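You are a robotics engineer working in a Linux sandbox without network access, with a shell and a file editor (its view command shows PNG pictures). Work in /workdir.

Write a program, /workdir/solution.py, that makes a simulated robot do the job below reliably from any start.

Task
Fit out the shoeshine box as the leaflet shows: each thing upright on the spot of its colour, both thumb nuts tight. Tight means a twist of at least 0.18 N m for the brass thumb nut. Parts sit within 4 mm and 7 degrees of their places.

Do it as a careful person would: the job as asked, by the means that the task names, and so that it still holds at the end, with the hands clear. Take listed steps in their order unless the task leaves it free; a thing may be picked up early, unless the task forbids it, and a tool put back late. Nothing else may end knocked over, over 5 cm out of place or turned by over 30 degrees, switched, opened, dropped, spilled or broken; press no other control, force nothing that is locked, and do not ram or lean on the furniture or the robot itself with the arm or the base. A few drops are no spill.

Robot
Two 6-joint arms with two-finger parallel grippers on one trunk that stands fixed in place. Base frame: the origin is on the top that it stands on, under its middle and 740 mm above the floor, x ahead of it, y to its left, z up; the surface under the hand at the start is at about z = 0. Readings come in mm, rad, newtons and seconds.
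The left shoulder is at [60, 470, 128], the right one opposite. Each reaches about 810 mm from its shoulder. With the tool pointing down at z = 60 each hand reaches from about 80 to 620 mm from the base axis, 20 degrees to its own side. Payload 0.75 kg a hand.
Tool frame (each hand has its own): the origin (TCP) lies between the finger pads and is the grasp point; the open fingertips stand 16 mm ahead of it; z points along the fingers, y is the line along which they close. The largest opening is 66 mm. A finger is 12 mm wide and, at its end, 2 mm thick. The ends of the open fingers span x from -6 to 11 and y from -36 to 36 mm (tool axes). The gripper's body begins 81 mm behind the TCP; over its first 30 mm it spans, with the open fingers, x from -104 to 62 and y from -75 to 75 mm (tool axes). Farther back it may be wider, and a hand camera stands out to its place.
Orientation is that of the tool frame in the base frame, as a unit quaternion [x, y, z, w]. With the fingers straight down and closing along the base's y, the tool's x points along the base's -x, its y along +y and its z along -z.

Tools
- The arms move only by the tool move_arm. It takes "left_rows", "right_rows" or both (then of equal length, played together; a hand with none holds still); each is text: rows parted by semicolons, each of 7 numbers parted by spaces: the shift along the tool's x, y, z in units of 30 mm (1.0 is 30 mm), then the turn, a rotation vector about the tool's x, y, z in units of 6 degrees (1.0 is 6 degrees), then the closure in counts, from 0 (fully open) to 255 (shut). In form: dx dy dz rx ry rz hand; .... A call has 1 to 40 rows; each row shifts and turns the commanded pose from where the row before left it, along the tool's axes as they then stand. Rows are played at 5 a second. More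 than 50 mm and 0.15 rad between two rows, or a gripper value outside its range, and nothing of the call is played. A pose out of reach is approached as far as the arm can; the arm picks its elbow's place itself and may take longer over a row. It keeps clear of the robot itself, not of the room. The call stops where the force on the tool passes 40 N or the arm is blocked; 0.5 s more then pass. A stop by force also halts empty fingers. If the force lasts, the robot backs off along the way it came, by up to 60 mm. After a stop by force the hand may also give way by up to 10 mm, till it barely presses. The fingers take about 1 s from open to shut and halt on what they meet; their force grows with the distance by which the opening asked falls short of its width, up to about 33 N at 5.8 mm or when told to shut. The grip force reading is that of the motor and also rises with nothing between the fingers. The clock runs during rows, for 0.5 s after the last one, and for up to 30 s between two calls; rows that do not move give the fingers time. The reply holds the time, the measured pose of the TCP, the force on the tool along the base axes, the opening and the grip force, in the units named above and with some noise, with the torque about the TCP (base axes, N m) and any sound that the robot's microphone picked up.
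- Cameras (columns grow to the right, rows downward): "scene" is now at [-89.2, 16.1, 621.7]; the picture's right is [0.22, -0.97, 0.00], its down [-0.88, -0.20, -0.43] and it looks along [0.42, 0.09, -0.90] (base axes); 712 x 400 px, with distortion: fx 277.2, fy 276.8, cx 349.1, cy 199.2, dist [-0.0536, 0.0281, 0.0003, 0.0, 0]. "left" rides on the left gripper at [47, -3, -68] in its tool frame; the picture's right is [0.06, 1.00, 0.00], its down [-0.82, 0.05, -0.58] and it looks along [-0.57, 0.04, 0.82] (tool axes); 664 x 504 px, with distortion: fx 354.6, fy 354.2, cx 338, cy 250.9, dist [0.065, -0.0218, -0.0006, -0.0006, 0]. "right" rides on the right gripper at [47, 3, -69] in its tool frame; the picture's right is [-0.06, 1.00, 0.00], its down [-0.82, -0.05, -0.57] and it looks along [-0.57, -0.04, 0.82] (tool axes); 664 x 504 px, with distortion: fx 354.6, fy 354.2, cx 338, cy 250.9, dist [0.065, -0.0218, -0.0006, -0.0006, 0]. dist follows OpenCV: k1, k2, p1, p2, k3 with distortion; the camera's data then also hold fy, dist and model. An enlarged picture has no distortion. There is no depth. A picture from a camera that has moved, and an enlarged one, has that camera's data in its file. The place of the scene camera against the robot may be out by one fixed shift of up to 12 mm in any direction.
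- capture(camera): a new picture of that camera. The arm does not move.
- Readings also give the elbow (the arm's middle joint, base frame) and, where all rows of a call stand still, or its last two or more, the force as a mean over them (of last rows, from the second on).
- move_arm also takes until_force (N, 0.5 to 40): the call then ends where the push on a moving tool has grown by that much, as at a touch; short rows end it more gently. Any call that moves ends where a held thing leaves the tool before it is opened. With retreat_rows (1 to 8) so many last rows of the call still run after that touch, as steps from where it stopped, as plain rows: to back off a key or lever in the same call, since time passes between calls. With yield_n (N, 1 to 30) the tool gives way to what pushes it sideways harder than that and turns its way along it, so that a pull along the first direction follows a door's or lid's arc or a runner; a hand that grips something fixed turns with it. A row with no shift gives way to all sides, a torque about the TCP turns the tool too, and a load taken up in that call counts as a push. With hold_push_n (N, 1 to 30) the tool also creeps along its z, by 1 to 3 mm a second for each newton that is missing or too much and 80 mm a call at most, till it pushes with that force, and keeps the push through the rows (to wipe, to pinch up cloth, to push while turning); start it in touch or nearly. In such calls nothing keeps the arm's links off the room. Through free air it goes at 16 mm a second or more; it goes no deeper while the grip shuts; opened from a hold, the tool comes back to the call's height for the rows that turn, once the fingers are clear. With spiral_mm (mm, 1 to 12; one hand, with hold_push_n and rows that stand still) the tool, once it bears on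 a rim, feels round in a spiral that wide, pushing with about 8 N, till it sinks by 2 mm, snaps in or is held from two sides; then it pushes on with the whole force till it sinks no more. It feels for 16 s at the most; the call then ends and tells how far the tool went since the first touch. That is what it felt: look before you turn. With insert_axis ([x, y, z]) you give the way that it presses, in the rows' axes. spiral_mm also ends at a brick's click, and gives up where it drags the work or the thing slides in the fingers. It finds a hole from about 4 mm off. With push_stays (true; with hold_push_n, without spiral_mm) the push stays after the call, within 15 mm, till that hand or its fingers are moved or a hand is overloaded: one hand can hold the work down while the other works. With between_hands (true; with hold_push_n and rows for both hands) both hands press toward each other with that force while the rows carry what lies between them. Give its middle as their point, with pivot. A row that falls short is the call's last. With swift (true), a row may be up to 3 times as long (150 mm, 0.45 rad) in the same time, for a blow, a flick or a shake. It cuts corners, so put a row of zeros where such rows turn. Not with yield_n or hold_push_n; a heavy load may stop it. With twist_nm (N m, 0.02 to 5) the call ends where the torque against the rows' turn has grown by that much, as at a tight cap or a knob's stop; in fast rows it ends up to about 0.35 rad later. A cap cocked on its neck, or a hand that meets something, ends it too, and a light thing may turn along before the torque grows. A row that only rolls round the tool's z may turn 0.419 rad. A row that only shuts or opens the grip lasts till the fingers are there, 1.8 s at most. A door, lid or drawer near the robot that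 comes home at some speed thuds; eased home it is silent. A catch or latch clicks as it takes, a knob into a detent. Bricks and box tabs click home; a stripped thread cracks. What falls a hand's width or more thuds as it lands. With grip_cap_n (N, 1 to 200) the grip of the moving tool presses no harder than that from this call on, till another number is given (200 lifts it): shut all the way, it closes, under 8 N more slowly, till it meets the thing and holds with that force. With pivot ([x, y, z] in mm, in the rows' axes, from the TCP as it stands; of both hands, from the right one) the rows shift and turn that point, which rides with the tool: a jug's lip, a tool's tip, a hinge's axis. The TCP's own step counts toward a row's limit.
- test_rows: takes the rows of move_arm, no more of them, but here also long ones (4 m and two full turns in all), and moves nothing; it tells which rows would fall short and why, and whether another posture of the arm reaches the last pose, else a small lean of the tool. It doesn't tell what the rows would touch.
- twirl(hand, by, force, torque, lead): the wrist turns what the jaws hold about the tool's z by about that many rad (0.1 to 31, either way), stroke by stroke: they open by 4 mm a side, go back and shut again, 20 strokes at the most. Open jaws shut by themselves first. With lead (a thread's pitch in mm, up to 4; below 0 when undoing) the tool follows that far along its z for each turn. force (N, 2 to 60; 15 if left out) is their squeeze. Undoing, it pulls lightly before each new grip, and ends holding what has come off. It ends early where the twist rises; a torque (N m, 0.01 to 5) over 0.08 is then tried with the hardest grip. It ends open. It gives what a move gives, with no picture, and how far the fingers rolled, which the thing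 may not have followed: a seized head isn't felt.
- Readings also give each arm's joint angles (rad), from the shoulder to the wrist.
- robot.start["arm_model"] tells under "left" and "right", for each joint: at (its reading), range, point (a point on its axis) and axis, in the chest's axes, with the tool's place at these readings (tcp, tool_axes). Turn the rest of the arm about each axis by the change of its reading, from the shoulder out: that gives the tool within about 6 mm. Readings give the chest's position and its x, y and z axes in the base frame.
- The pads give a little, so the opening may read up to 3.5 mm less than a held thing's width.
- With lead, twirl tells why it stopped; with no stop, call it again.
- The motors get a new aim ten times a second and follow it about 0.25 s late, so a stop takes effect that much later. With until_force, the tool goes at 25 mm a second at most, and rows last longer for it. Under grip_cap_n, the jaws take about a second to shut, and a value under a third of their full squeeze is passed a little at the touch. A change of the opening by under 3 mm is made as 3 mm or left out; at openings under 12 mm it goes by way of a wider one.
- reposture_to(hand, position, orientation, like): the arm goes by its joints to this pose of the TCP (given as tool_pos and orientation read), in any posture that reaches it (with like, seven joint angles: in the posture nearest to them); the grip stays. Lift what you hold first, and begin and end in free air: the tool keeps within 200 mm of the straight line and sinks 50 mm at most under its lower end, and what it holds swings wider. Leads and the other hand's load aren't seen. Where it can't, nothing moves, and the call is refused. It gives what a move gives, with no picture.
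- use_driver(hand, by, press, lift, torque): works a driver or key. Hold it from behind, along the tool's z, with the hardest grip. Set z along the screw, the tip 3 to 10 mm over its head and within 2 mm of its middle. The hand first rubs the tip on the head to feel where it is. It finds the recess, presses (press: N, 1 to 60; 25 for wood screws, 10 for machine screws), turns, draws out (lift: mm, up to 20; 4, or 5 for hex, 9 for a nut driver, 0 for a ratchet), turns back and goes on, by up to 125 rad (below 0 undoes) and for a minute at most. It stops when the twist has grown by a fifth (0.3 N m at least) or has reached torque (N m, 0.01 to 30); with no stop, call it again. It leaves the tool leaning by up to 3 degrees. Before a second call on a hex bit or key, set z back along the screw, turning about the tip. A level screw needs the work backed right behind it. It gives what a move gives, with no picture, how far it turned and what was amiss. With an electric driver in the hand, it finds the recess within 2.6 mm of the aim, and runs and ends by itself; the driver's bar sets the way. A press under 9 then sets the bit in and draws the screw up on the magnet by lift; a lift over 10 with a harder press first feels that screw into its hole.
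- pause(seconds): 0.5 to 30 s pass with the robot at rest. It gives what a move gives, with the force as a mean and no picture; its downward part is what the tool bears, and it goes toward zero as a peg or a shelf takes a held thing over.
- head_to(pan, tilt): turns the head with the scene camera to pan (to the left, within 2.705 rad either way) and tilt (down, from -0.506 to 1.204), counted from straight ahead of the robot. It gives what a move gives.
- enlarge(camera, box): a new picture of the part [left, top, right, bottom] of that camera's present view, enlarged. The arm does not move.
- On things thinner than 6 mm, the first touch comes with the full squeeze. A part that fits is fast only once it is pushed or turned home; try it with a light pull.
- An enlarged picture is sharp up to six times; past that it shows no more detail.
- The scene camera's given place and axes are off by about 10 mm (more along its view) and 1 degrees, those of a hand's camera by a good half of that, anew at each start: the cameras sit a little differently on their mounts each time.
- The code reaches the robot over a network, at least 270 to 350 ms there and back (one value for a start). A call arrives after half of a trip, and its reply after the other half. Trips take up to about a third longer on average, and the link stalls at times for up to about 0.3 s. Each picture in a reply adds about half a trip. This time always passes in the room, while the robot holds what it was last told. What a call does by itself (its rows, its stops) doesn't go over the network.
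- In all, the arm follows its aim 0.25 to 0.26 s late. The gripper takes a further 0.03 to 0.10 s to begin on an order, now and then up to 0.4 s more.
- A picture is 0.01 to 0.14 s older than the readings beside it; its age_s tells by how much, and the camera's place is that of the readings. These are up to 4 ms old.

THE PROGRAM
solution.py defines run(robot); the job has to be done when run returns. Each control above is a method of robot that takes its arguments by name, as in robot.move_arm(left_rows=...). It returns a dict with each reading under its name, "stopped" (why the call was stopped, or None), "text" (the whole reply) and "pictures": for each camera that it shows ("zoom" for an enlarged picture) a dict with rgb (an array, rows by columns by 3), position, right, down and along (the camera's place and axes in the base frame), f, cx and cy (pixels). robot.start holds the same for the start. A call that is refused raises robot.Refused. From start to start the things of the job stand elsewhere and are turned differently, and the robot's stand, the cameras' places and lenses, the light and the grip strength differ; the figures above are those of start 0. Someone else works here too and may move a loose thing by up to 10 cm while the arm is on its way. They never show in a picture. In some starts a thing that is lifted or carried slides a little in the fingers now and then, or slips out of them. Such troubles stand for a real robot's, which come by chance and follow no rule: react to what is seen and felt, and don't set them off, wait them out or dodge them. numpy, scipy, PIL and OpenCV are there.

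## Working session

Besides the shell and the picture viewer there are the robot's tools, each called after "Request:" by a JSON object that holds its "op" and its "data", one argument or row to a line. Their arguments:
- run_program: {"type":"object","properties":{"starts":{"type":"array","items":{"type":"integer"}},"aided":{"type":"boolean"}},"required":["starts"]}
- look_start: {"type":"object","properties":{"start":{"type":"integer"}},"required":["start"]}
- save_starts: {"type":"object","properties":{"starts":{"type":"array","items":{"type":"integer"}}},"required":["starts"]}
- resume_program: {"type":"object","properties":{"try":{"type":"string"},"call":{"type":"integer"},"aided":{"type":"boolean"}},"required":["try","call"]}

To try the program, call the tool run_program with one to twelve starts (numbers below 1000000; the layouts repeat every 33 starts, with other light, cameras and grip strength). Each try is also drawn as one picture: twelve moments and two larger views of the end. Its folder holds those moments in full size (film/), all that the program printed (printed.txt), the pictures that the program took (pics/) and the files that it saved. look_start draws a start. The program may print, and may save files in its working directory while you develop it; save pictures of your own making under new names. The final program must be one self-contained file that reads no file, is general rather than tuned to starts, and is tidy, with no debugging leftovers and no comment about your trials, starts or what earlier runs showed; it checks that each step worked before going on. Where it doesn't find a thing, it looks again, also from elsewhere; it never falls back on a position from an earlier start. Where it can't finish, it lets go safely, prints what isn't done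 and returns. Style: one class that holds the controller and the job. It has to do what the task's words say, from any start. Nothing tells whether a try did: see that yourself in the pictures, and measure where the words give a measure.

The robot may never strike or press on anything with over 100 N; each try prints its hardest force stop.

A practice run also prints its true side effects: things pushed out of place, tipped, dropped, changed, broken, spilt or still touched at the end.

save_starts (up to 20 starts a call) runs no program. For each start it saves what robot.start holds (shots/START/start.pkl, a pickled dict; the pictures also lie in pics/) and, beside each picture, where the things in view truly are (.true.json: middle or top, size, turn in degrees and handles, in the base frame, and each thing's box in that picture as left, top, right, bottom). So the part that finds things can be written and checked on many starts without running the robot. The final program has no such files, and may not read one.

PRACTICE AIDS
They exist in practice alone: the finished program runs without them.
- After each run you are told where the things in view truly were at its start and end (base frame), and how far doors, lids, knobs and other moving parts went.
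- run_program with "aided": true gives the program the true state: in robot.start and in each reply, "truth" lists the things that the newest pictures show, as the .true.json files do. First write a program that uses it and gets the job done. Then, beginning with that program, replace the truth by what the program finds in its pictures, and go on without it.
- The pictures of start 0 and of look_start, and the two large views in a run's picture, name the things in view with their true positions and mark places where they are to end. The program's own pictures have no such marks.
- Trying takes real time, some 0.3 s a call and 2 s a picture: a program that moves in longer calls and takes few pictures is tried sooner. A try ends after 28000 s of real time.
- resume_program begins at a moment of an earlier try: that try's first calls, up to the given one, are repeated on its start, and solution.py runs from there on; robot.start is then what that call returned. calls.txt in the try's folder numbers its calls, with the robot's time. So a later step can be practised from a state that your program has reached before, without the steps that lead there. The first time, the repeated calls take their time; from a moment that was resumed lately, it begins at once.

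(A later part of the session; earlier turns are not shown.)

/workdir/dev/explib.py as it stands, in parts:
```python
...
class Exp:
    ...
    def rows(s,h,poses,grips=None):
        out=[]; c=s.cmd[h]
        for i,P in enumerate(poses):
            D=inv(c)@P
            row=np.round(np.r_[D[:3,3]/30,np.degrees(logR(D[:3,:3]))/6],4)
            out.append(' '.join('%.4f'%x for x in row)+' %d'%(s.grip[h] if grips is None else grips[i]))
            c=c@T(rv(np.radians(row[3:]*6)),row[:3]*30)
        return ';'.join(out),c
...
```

View /workdir/runs/050_start1007/film.png

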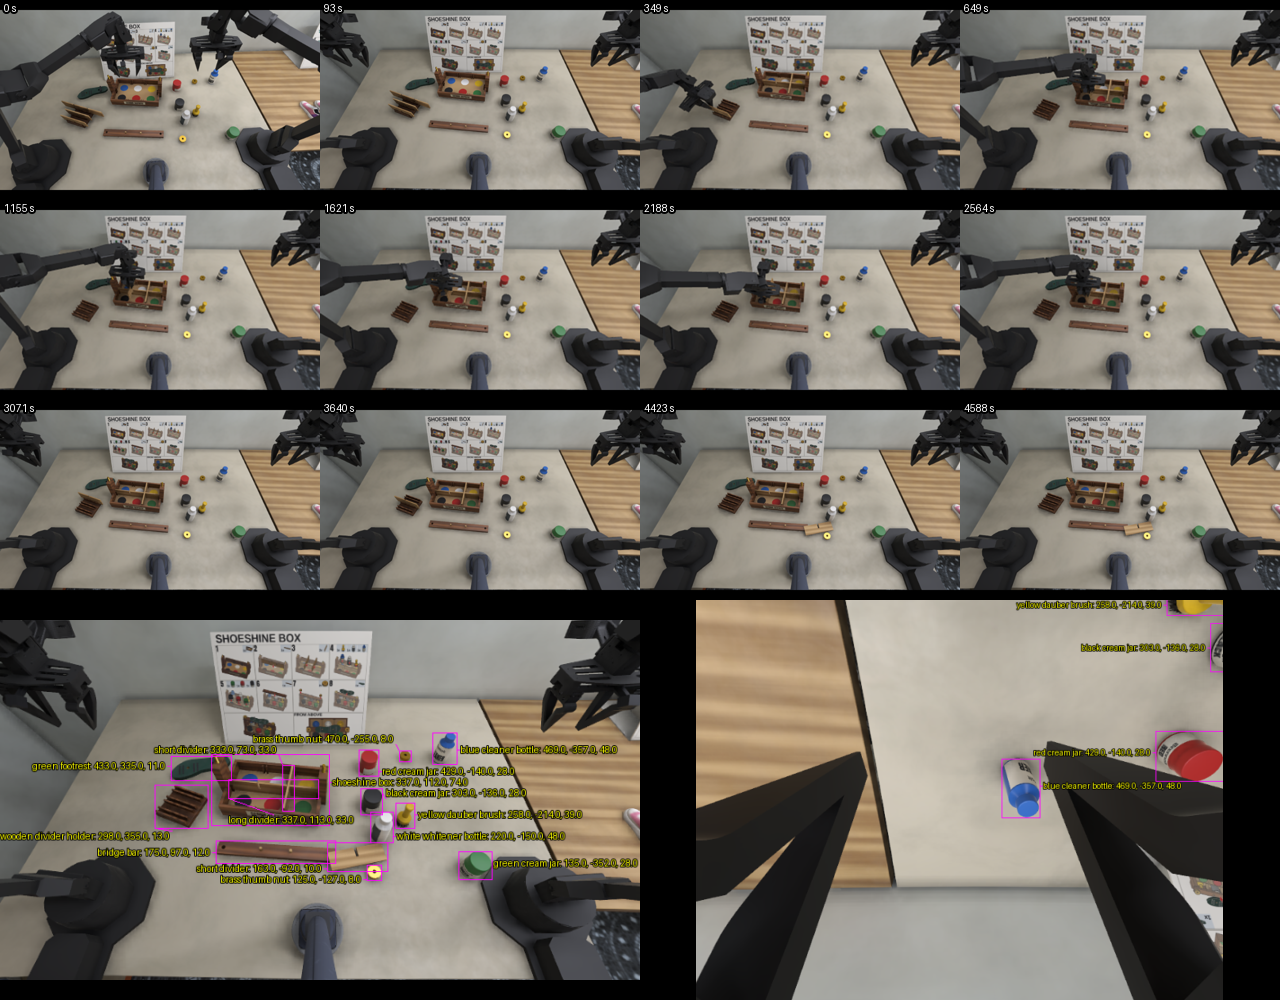

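```bash
cd /workdir; cat > tmp/judge.py <<'E'
import sys, math
import numpy as np
# run: box x y yaw | long | short short | blue white brush black red green | bar | foot | nut nut   (x y z yaw each)
SEATS = dict(long=[(0,0)], short=[(-39,0),(39,0)], blue=[(-79,35)], white=[(0,35)], brush=[(79,35)], black=[(-79,-35)], red=[(0,-35)], green=[(79,-35)], bar=[(0,0)], foot=[(0,0)], nut=[(-126,0),(126,0)])
ORDER = 'long short short blue white brush black red green bar foot nut nut'.split()
for line in open(sys.argv[1]):
    name, *parts = line.strip().split('|'); rows = [list(map(float, p.split())) for p in parts]
    bx, by, ba = rows[0]; a = math.radians(ba); R = np.array([[math.cos(a), math.sin(a)], [-math.sin(a), math.cos(a)]])
    out = []; worst = 0; turn = 0
    for k, r in zip(ORDER, rows[1:]):
        p = R @ (np.array(r[:2]) - (bx, by)); d = min(np.linalg.norm(p - s) for s in SEATS[k]); worst = max(worst, d)
        if len(r) > 2:
            t = r[2] - ba - 90 * (k == 'short'); m = 360 if k == 'foot' else 180; turn = max(turn, abs((t + m / 2) % m - m / 2))
        out.append('%s %.1f' % (k, d))
    print(name, 'worst %.1f mm %.0f deg :' % (worst, turn), ', '.join(out))
E
cat > tmp/b050.txt <<'E'
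1000|336 -69 -89|336 -68 -89|336 -30 1|337 -107 1|370 9|372 -69|371 -147|300 9|302 -70|303 -149|337 -69 -89|337 -69 -89|338 -195|334 57
1001|337 80 -90|337 80 90|338 119 -180|337 41 0|372 160|372 80|374 2|303 159|303 78|303 0|338 81 90|338 80 -89|336 206|338 -46
1002|334 -30 -91|334 -30 -91|335 9 -1|334 -69 -1|371 49|369 -31|367 -110|302 49|299 -30|298 -109|334 -29 -91|334 -30 -91|336 96|332 -156
1003|350 84 -95|350 84 -95|354 123 -5|347 45 -5|393 159|386 83|378 2|323 167|316 86|308 9|351 84 -95|351 84 -95|338 -41|361 210
1004|320 -40 -88|320 -40 -88|321 -79 2|318 -1 2|353 40|356 -39|357 -119|283 39|286 -41|288 -121|321 -39 -88|321 -40 -88|324 -166|316 86
1005|310 65 -166|311 65 14|348 75 -76|272 55 -76|396 52|318 32|243 12|379 117|302 100|225 78|310 65 -166|310 65 -166|433 95|188 35
1006|377 56 -105|377 57 -105|367 19 -15|388 94 -15|432 125|411 48|390 -30|363 143|343 64|323 -12|377 55 75|377 56 -104|410 178|345 -65
1008|318 -59 -94|318 -58 -94|321 -20 -4|315 -97 -4|357 17|352 -60|347 -140|289 24|283 -56|276 -135|318 -58 -94|318 -59 -94|327 67|308 -184
1009|332 91 -89|332 91 -89|332 129 -179|332 52 1|365 170|366 92|368 13|294 170|296 90|299 11|331 90 91|332 90 -89|329 217|334 -35
1010|393 -43 -97|393 -43 83|388 -82 -7|398 -5 -7|439 31|429 -47|419 -128|369 39|358 -40|348 -118|393 -43 83|393 -43 -97|409 82|378 -168
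1011|320 40 -91|320 40 -91|321 79 179|319 1 -1|355 117|354 39|352 -39|284 120|286 41|284 -39|320 39 -91|320 40 -91|317 -86|322 166
E
python tmp/judge.py tmp/b050.txt; ls -l --time-style=full-iso runs/050_*/printed.txt | awk '{print $7,$9}'; ls runs/050_start1007/pics | sed -n 1,6p; sed -n 136,215p runs/050_start1007/calls.txt | grep -v move_arm | tr '\n' ';'
```

```text
1000 worst 1.6 mm 0 deg : long 1.0, short 0.7, short 1.0, blue 1.6, white 1.2, brush 1.4, black 0.5, red 1.1, green 0.7, bar 1.0, foot 1.0, nut 0.2, nut 0.2
1001 worst 2.2 mm 1 deg : long 0.0, short 1.0, short 0.0, blue 1.0, white 0.0, brush 2.2, black 1.0, red 2.2, green 1.4, bar 1.4, foot 1.0, nut 1.0, nut 1.0
1002 worst 1.7 mm 0 deg : long 0.0, short 0.3, short 0.7, blue 0.9, white 0.4, brush 0.7, black 1.7, red 0.6, green 0.7, bar 1.0, foot 0.0, nut 0.2, nut 0.2
1003 worst 2.3 mm 0 deg : long 0.0, short 0.6, short 0.4, blue 1.4, white 2.3, brush 0.3, black 1.6, red 1.4, green 0.7, bar 1.0, foot 1.0, nut 1.1, nut 0.5
1004 worst 1.5 mm 0 deg : long 0.0, short 0.4, short 0.6, blue 0.8, white 1.0, brush 1.5, black 1.5, red 1.0, green 0.9, bar 1.4, foot 1.0, nut 0.4, nut 0.4
1005 worst 2.0 mm 0 deg : long 1.0, short 0.6, short 0.6, blue 2.0, white 1.1, brush 1.2, black 1.3, red 1.1, green 1.9, bar 0.0, foot 0.0, nut 0.9, nut 0.5
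1006 worst 1.9 mm 1 deg : long 1.0, short 0.7, short 1.0, blue 1.9, white 1.1, brush 0.7, black 1.8, red 1.1, green 0.8, bar 1.0, foot 0.0, nut 0.5, nut 0.9
1008 worst 1.8 mm 0 deg : long 1.0, short 0.3, short 0.9, blue 1.5, white 1.7, brush 0.5, black 1.8, red 0.6, green 1.6, bar 1.0, foot 0.0, nut 0.4, nut 1.4
1009 worst 1.7 mm 0 deg : long 0.0, short 1.2, short 0.7, blue 0.9, white 1.1, brush 0.5, black 1.7, red 1.1, green 0.7, bar 1.4, foot 1.0, nut 0.8, nut 0.2
1010 worst 2.5 mm 0 deg : long 0.0, short 0.4, short 0.8, blue 1.6, white 1.3, brush 2.5, black 1.3, red 1.3, green 1.1, bar 0.0, foot 0.0, nut 0.6, nut 0.4
1011 worst 2.4 mm 0 deg : long 0.0, short 0.3, short 0.3, blue 1.9, white 1.1, brush 1.7, black 2.4, red 1.1, green 0.7, bar 1.0, foot 0.0, nut 0.8, nut 0.2
16:07:29.503858661 runs/050_start1000/printed.txt
16:08:30.419860544 runs/050_start1001/printed.txt
16:10:51.195864897 runs/050_start1002/printed.txt
16:08:11.811859969 runs/050_start1003/printed.txt
16:08:14.974462172 runs/050_start1004/printed.txt
16:14:56.951872495 runs/050_start1005/printed.txt
16:03:36.695851463 runs/050_start1006/printed.txt
17:18:23.319990184 runs/050_start1007/printed.txt
16:05:31.263855005 runs/050_start1008/printed.txt
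16:04:39.903853417 runs/050_start1009/printed.txt
16:07:28.748142486 runs/050_start1010/printed.txt
16:05:23.116617862 runs/050_start1011/printed.txt
000_left.json
000_left.png
000_right.json
000_right.png
000_scene.json
000_scene.png
145 349.4 s capture;148 361.9 s capture;150 364.2 s capture;152 370.6 s enlarge;154 378.1 s enlarge;155 378.9 s capture;157 384.3 s capture;159 391.5 s enlarge;161 399.1 s enlarge;162 399.9 s capture;164 409.1 s capture;167 422.0 s enlarge;169 429.5 s enlarge;170 430.4 s capture;172 436.1 s capture;185 469.7 s capture;186 470.4 s enlarge;187 472.3 s enlarge;188 473.2 s enlarge;189 473.9 s enlarge;190 474.6 s enlarge;191 475.2 s enlarge;192 475.8 s enlarge;193 476.5 s enlarge;194 477.2 s enlarge;195 477.9 s enlarge;196 478.7 s enlarge;197 479.5 s enlarge;199 486.8 s capture;202 492.1 s capture;215 522.6 s capture;
```

```bash
cd /workdir; P=runs/050_start1007/pics; ls $P | grep png | sed -n 55,125p | tr '\n' ' '; cat tmp/grid.py | head -20
```

```text
1033_zoom.png 1034_zoom.png 1035_zoom.png 103_scene.png 1041_right.png 1044_left.png 1047_left.png 104_zoom.png 105_zoom.png 1060_left.png 1063_left.png 1064_zoom.png 1071_left.png 1072_zoom.png 1075_left.png 1076_zoom.png 1080_left.png 1081_zoom.png 1083_left.png 1084_zoom.png 108_left.png 1091_left.png 1092_zoom.png 1095_left.png 1096_zoom.png 1099_left.png 1100_zoom.png 1102_left.png 1103_zoom.png 1110_left.png 1111_zoom.png 1114_left.png 1115_zoom.png 1118_left.png 1119_zoom.png 111_left.png 1121_left.png 1122_zoom.png 1129_left.png 1130_zoom.png 1133_left.png 1134_zoom.png 1138_left.png 1140_scene.png 1141_zoom.png 1143_zoom.png 1144_left.png 1146_left.png 1147_zoom.png 1154_left.png 1155_zoom.png 1157_left.png 1158_zoom.png 1160_left.png 1161_zoom.png 1168_left.png 1169_zoom.png 1172_left.png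 1173_zoom.png 1175_left.png 1176_zoom.png 1183_left.png 1184_zoom.png 1187_left.png 1188_zoom.png 1190_left.png 1191_zoom.png 1199_left.png 1200_zoom.png 1203_left.png 1204_zoom.png import sys, cv2, numpy as np
# usage: grid.py out cols scale files...
out=sys.argv[1]; cols=int(sys.argv[2]); sc=float(sys.argv[3]); fs=sys.argv[4:]
ims=[cv2.imread(f) for f in fs]
H=max(i.shape[0] for i in ims); W=max(i.shape[1] for i in ims)
o=[]
for f,i in zip(fs,ims):
    c=np.zeros((H,W,3),np.uint8); c[:i.shape[0],:i.shape[1]]=i
    c=cv2.resize(c,None,fx=sc,fy=sc,interpolation=cv2.INTER_AREA if sc<1 else cv2.INTER_CUBIC)
    cv2.putText(c,f.split('/')[-1][:-4],(4,14),0,0.5,(0,255,255),1)
    o.append(c)
while len(o)%cols: o.append(o[0]*0)
cv2.imwrite(out,np.vstack([np.hstack(o[k:k+cols]) for k in range(0,len(o),cols)]))
```

```bash
cd /workdir; P=runs/050_start1007/pics; L=$(ls $P | grep png | sort -n | awk -F_ '$1>=106 && $1<=260'); echo $L; F=""; for f in $(echo $L | tr ' ' '\n' | sed -n 1,16p); do F="$F $P/$f"; done; python tmp/grid.py tmp/g.png 4 0.66 $F
```

```text
108_left.png 111_left.png 121_left.png 125_left.png 126_zoom.png 130_left.png 131_zoom.png 137_left.png 138_zoom.png 142_left.png 143_zoom.png 147_left.png 148_zoom.png 158_left.png 159_zoom.png 160_scene.png 161_zoom.png 162_zoom.png 165_left.png 169_left.png 180_left.png 183_left.png 185_scene.png 187_zoom.png 189_zoom.png 190_left.png 193_left.png 195_zoom.png 197_zoom.png 198_left.png 201_left.png 204_zoom.png 206_zoom.png 207_left.png 210_left.png 224_scene.png 225_zoom.png 226_zoom.png 227_zoom.png 228_zoom.png 229_zoom.png 230_zoom.png 231_zoom.png 232_zoom.png 233_zoom.png 234_zoom.png 235_zoom.png 236_zoom.png 238_left.png 241_left.png 255_left.png 258_left.png
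```

View /workdir/tmp/g.png

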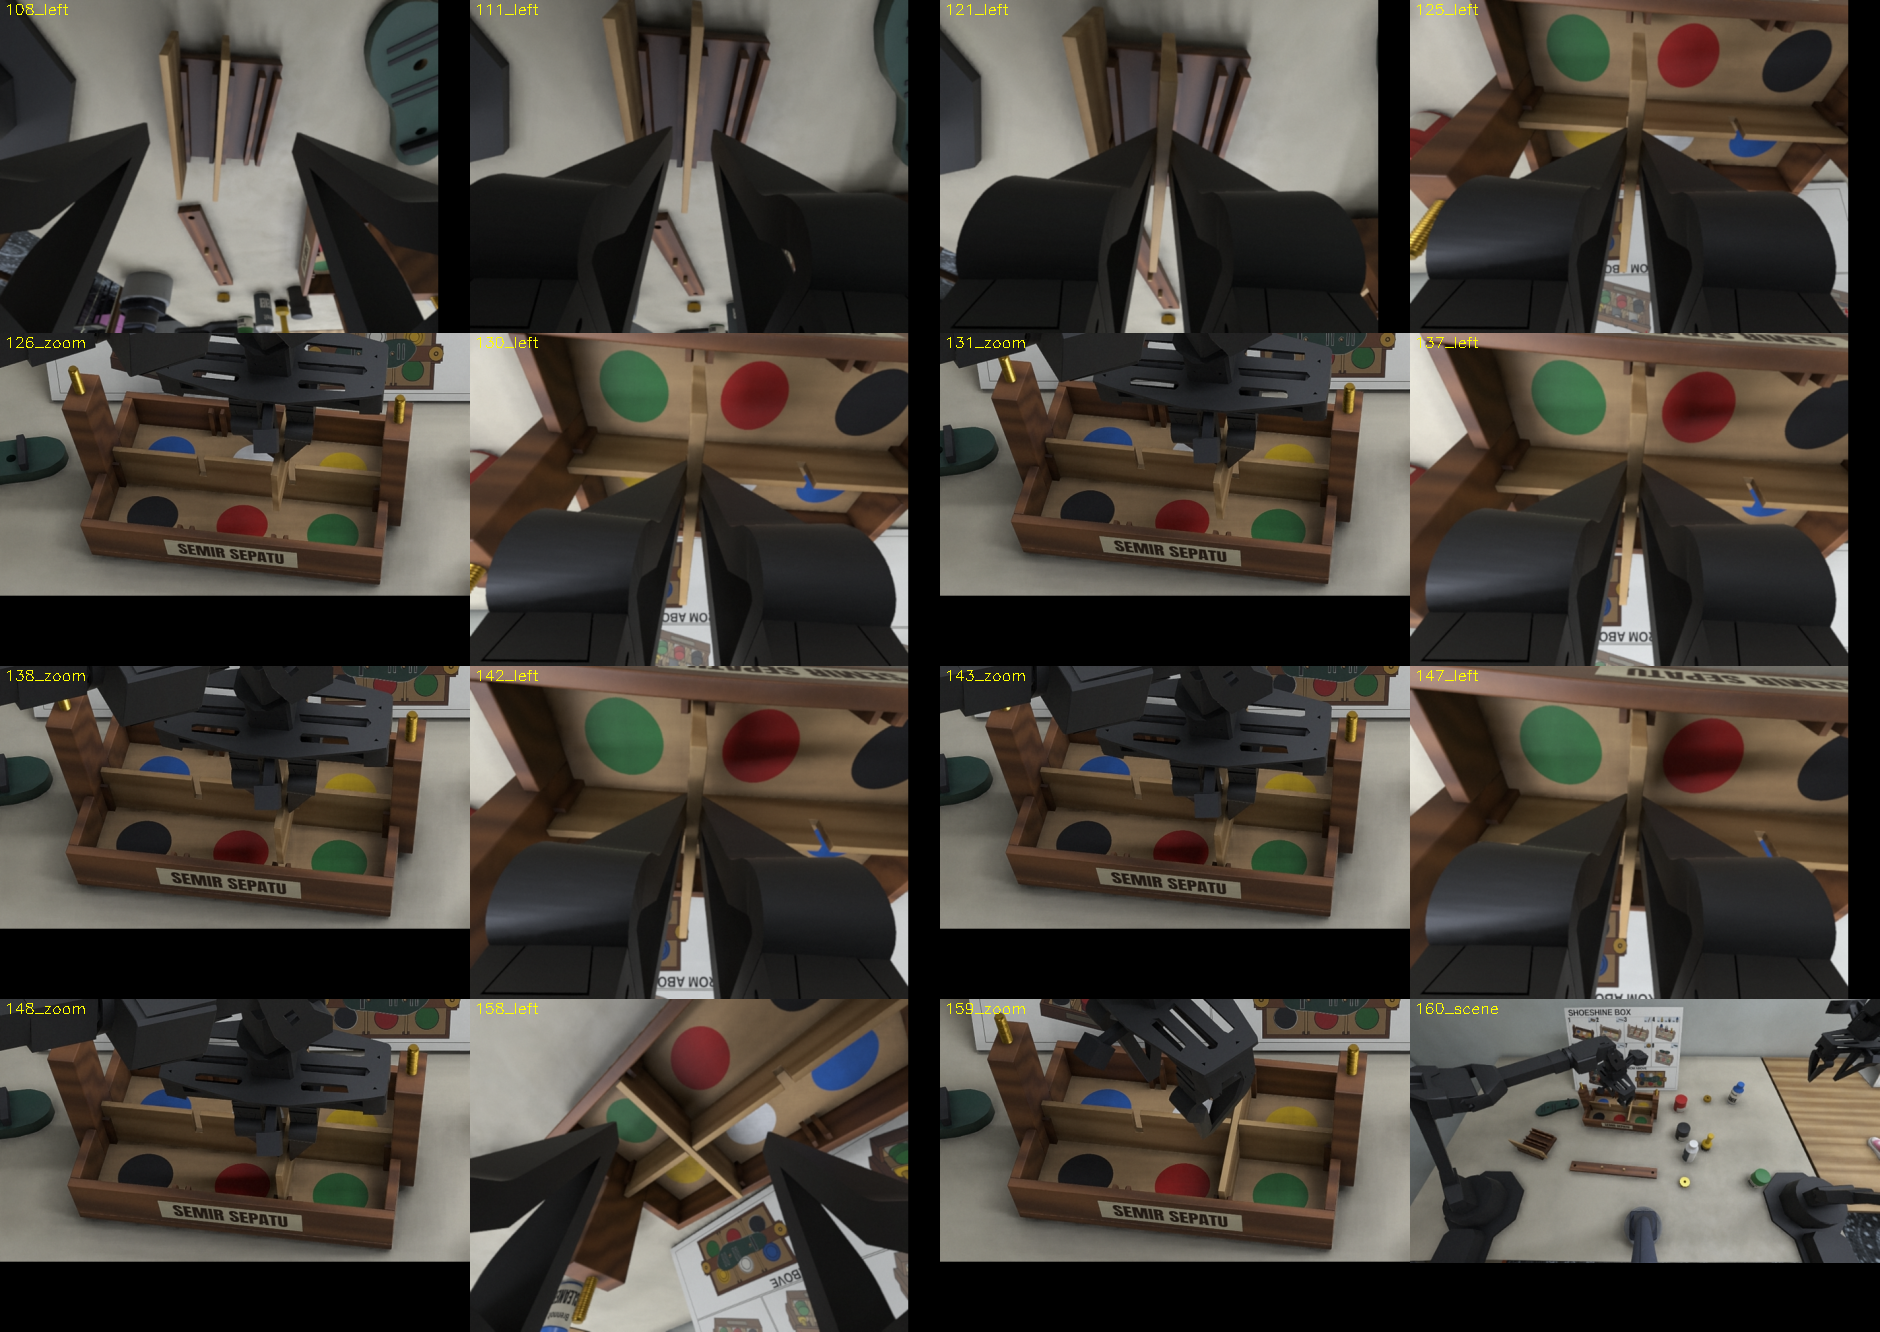

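```bash
cd /workdir; P=runs/050_start1007/pics; ls $P | grep png | sort -n | awk -F_ '$1>=259 && $1<=420' | tr '\n' ' '; F=""; for f in 169_left 180_left 183_left 189_zoom 190_left 193_left 197_zoom 198_left 201_left 206_zoom 207_left 210_left; do F="$F $P/$f.png"; done; python tmp/grid.py tmp/g.png 4 0.66 $F; cat runs/050_start1007/printed.txt | head -3
```

```text
261_left.png 269_left.png 272_left.png 273_zoom.png 275_left.png 276_zoom.png 279_left.png 280_zoom.png 284_left.png 285_zoom.png 287_left.png 288_zoom.png 290_left.png 291_zoom.png 295_left.png 296_zoom.png 301_left.png 302_zoom.png 305_left.png 306_zoom.png 308_left.png 309_zoom.png 312_left.png 313_zoom.png 318_left.png 319_zoom.png 322_left.png 323_zoom.png 327_left.png 328_zoom.png 331_left.png 332_zoom.png 334_left.png 335_zoom.png 342_left.png 343_zoom.png 346_left.png 347_zoom.png 350_left.png 351_zoom.png 355_left.png 356_zoom.png 358_left.png 359_zoom.png 363_left.png 364_zoom.png 367_left.png 368_zoom.png 372_left.png 373_zoom.png 375_left.png 376_zoom.png 378_left.png 379_zoom.png 383_scene.png 385_zoom.png 386_left.png 388_left.png 389_zoom.png 392_left.png 393_zoom.png 396_left.png 397_zoom.png 405_scene.png 406_zoom.png 408_left.png 411_left.png 419_left.png Setback: the short divider 2 has turned in the fingers
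Setback: the short divider 2 does not go in
Setback: the short divider 2 does not go in
```

View /workdir/tmp/g.png

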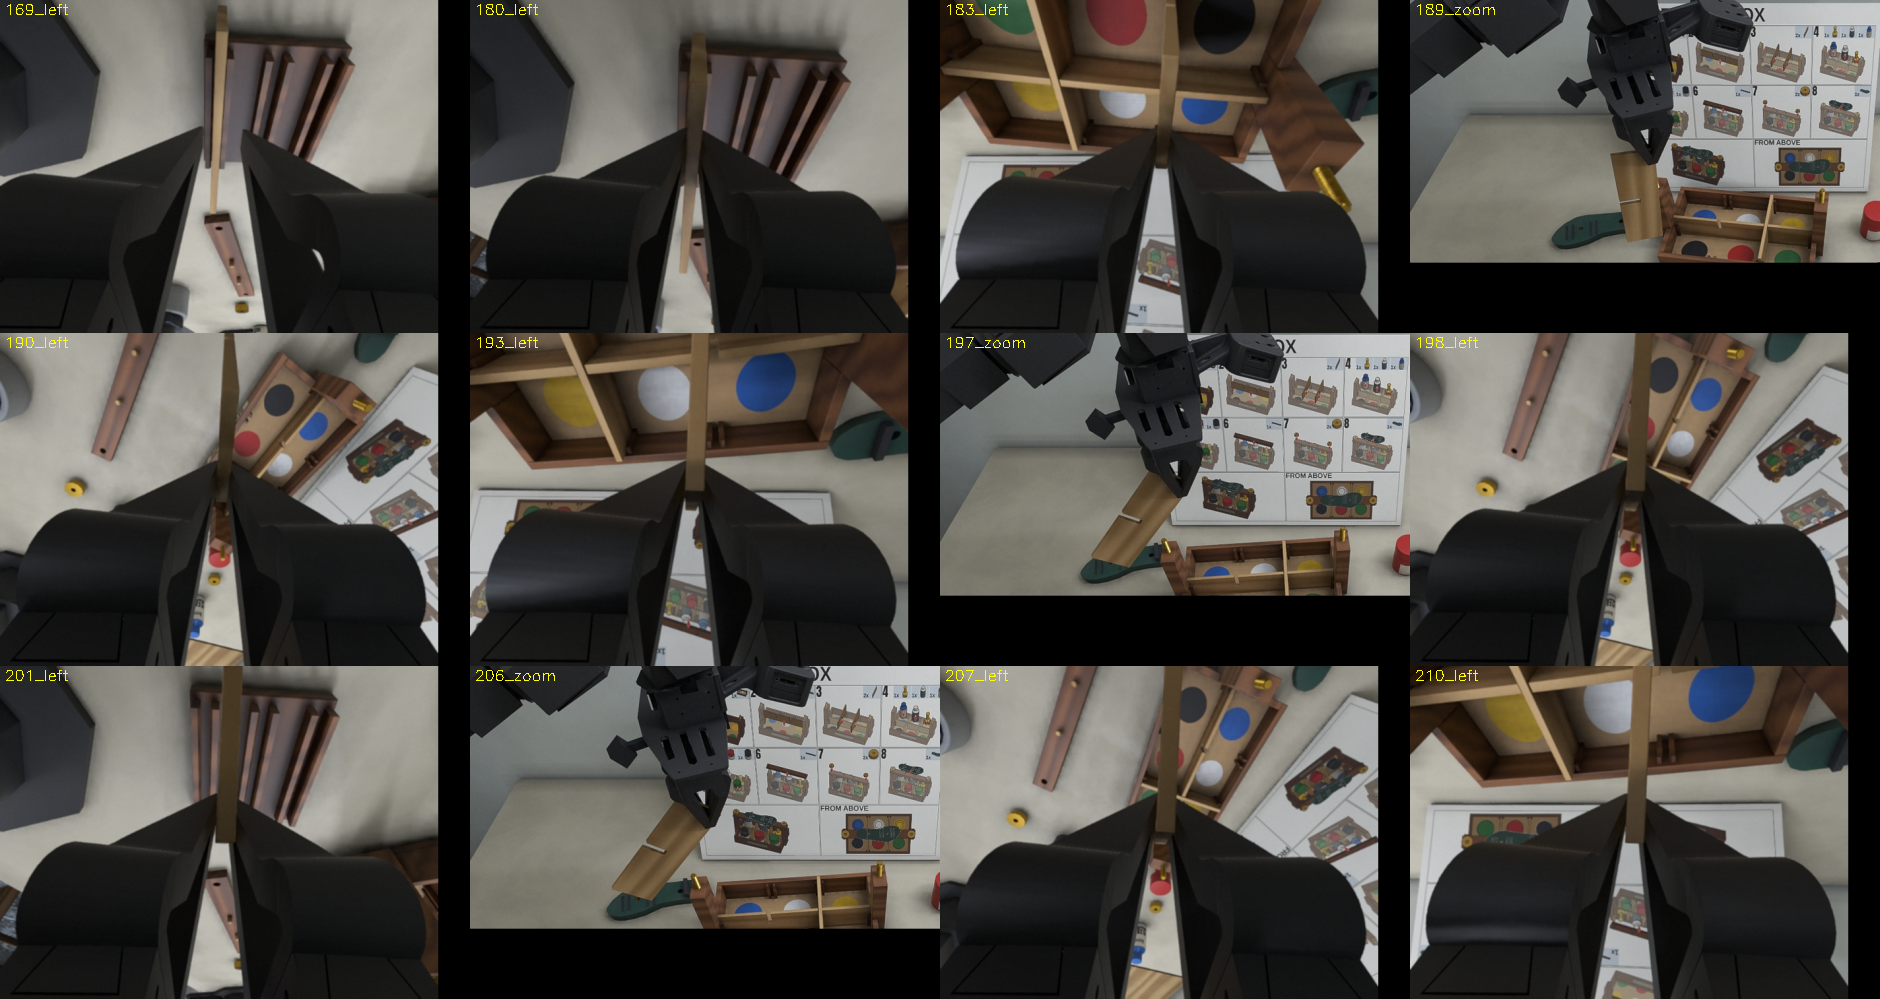

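```bash
cd /workdir; P=runs/050_start1007/pics; F=""; for f in 224_scene 225_zoom 226_zoom 236_zoom 238_left 241_left 255_left 258_left 261_left 269_left 273_zoom 280_zoom 291_zoom 385_zoom 406_zoom 411_left; do F="$F $P/$f.png"; done; python tmp/grid.py tmp/g.png 4 0.66 $F
```

```text
(no output)
```

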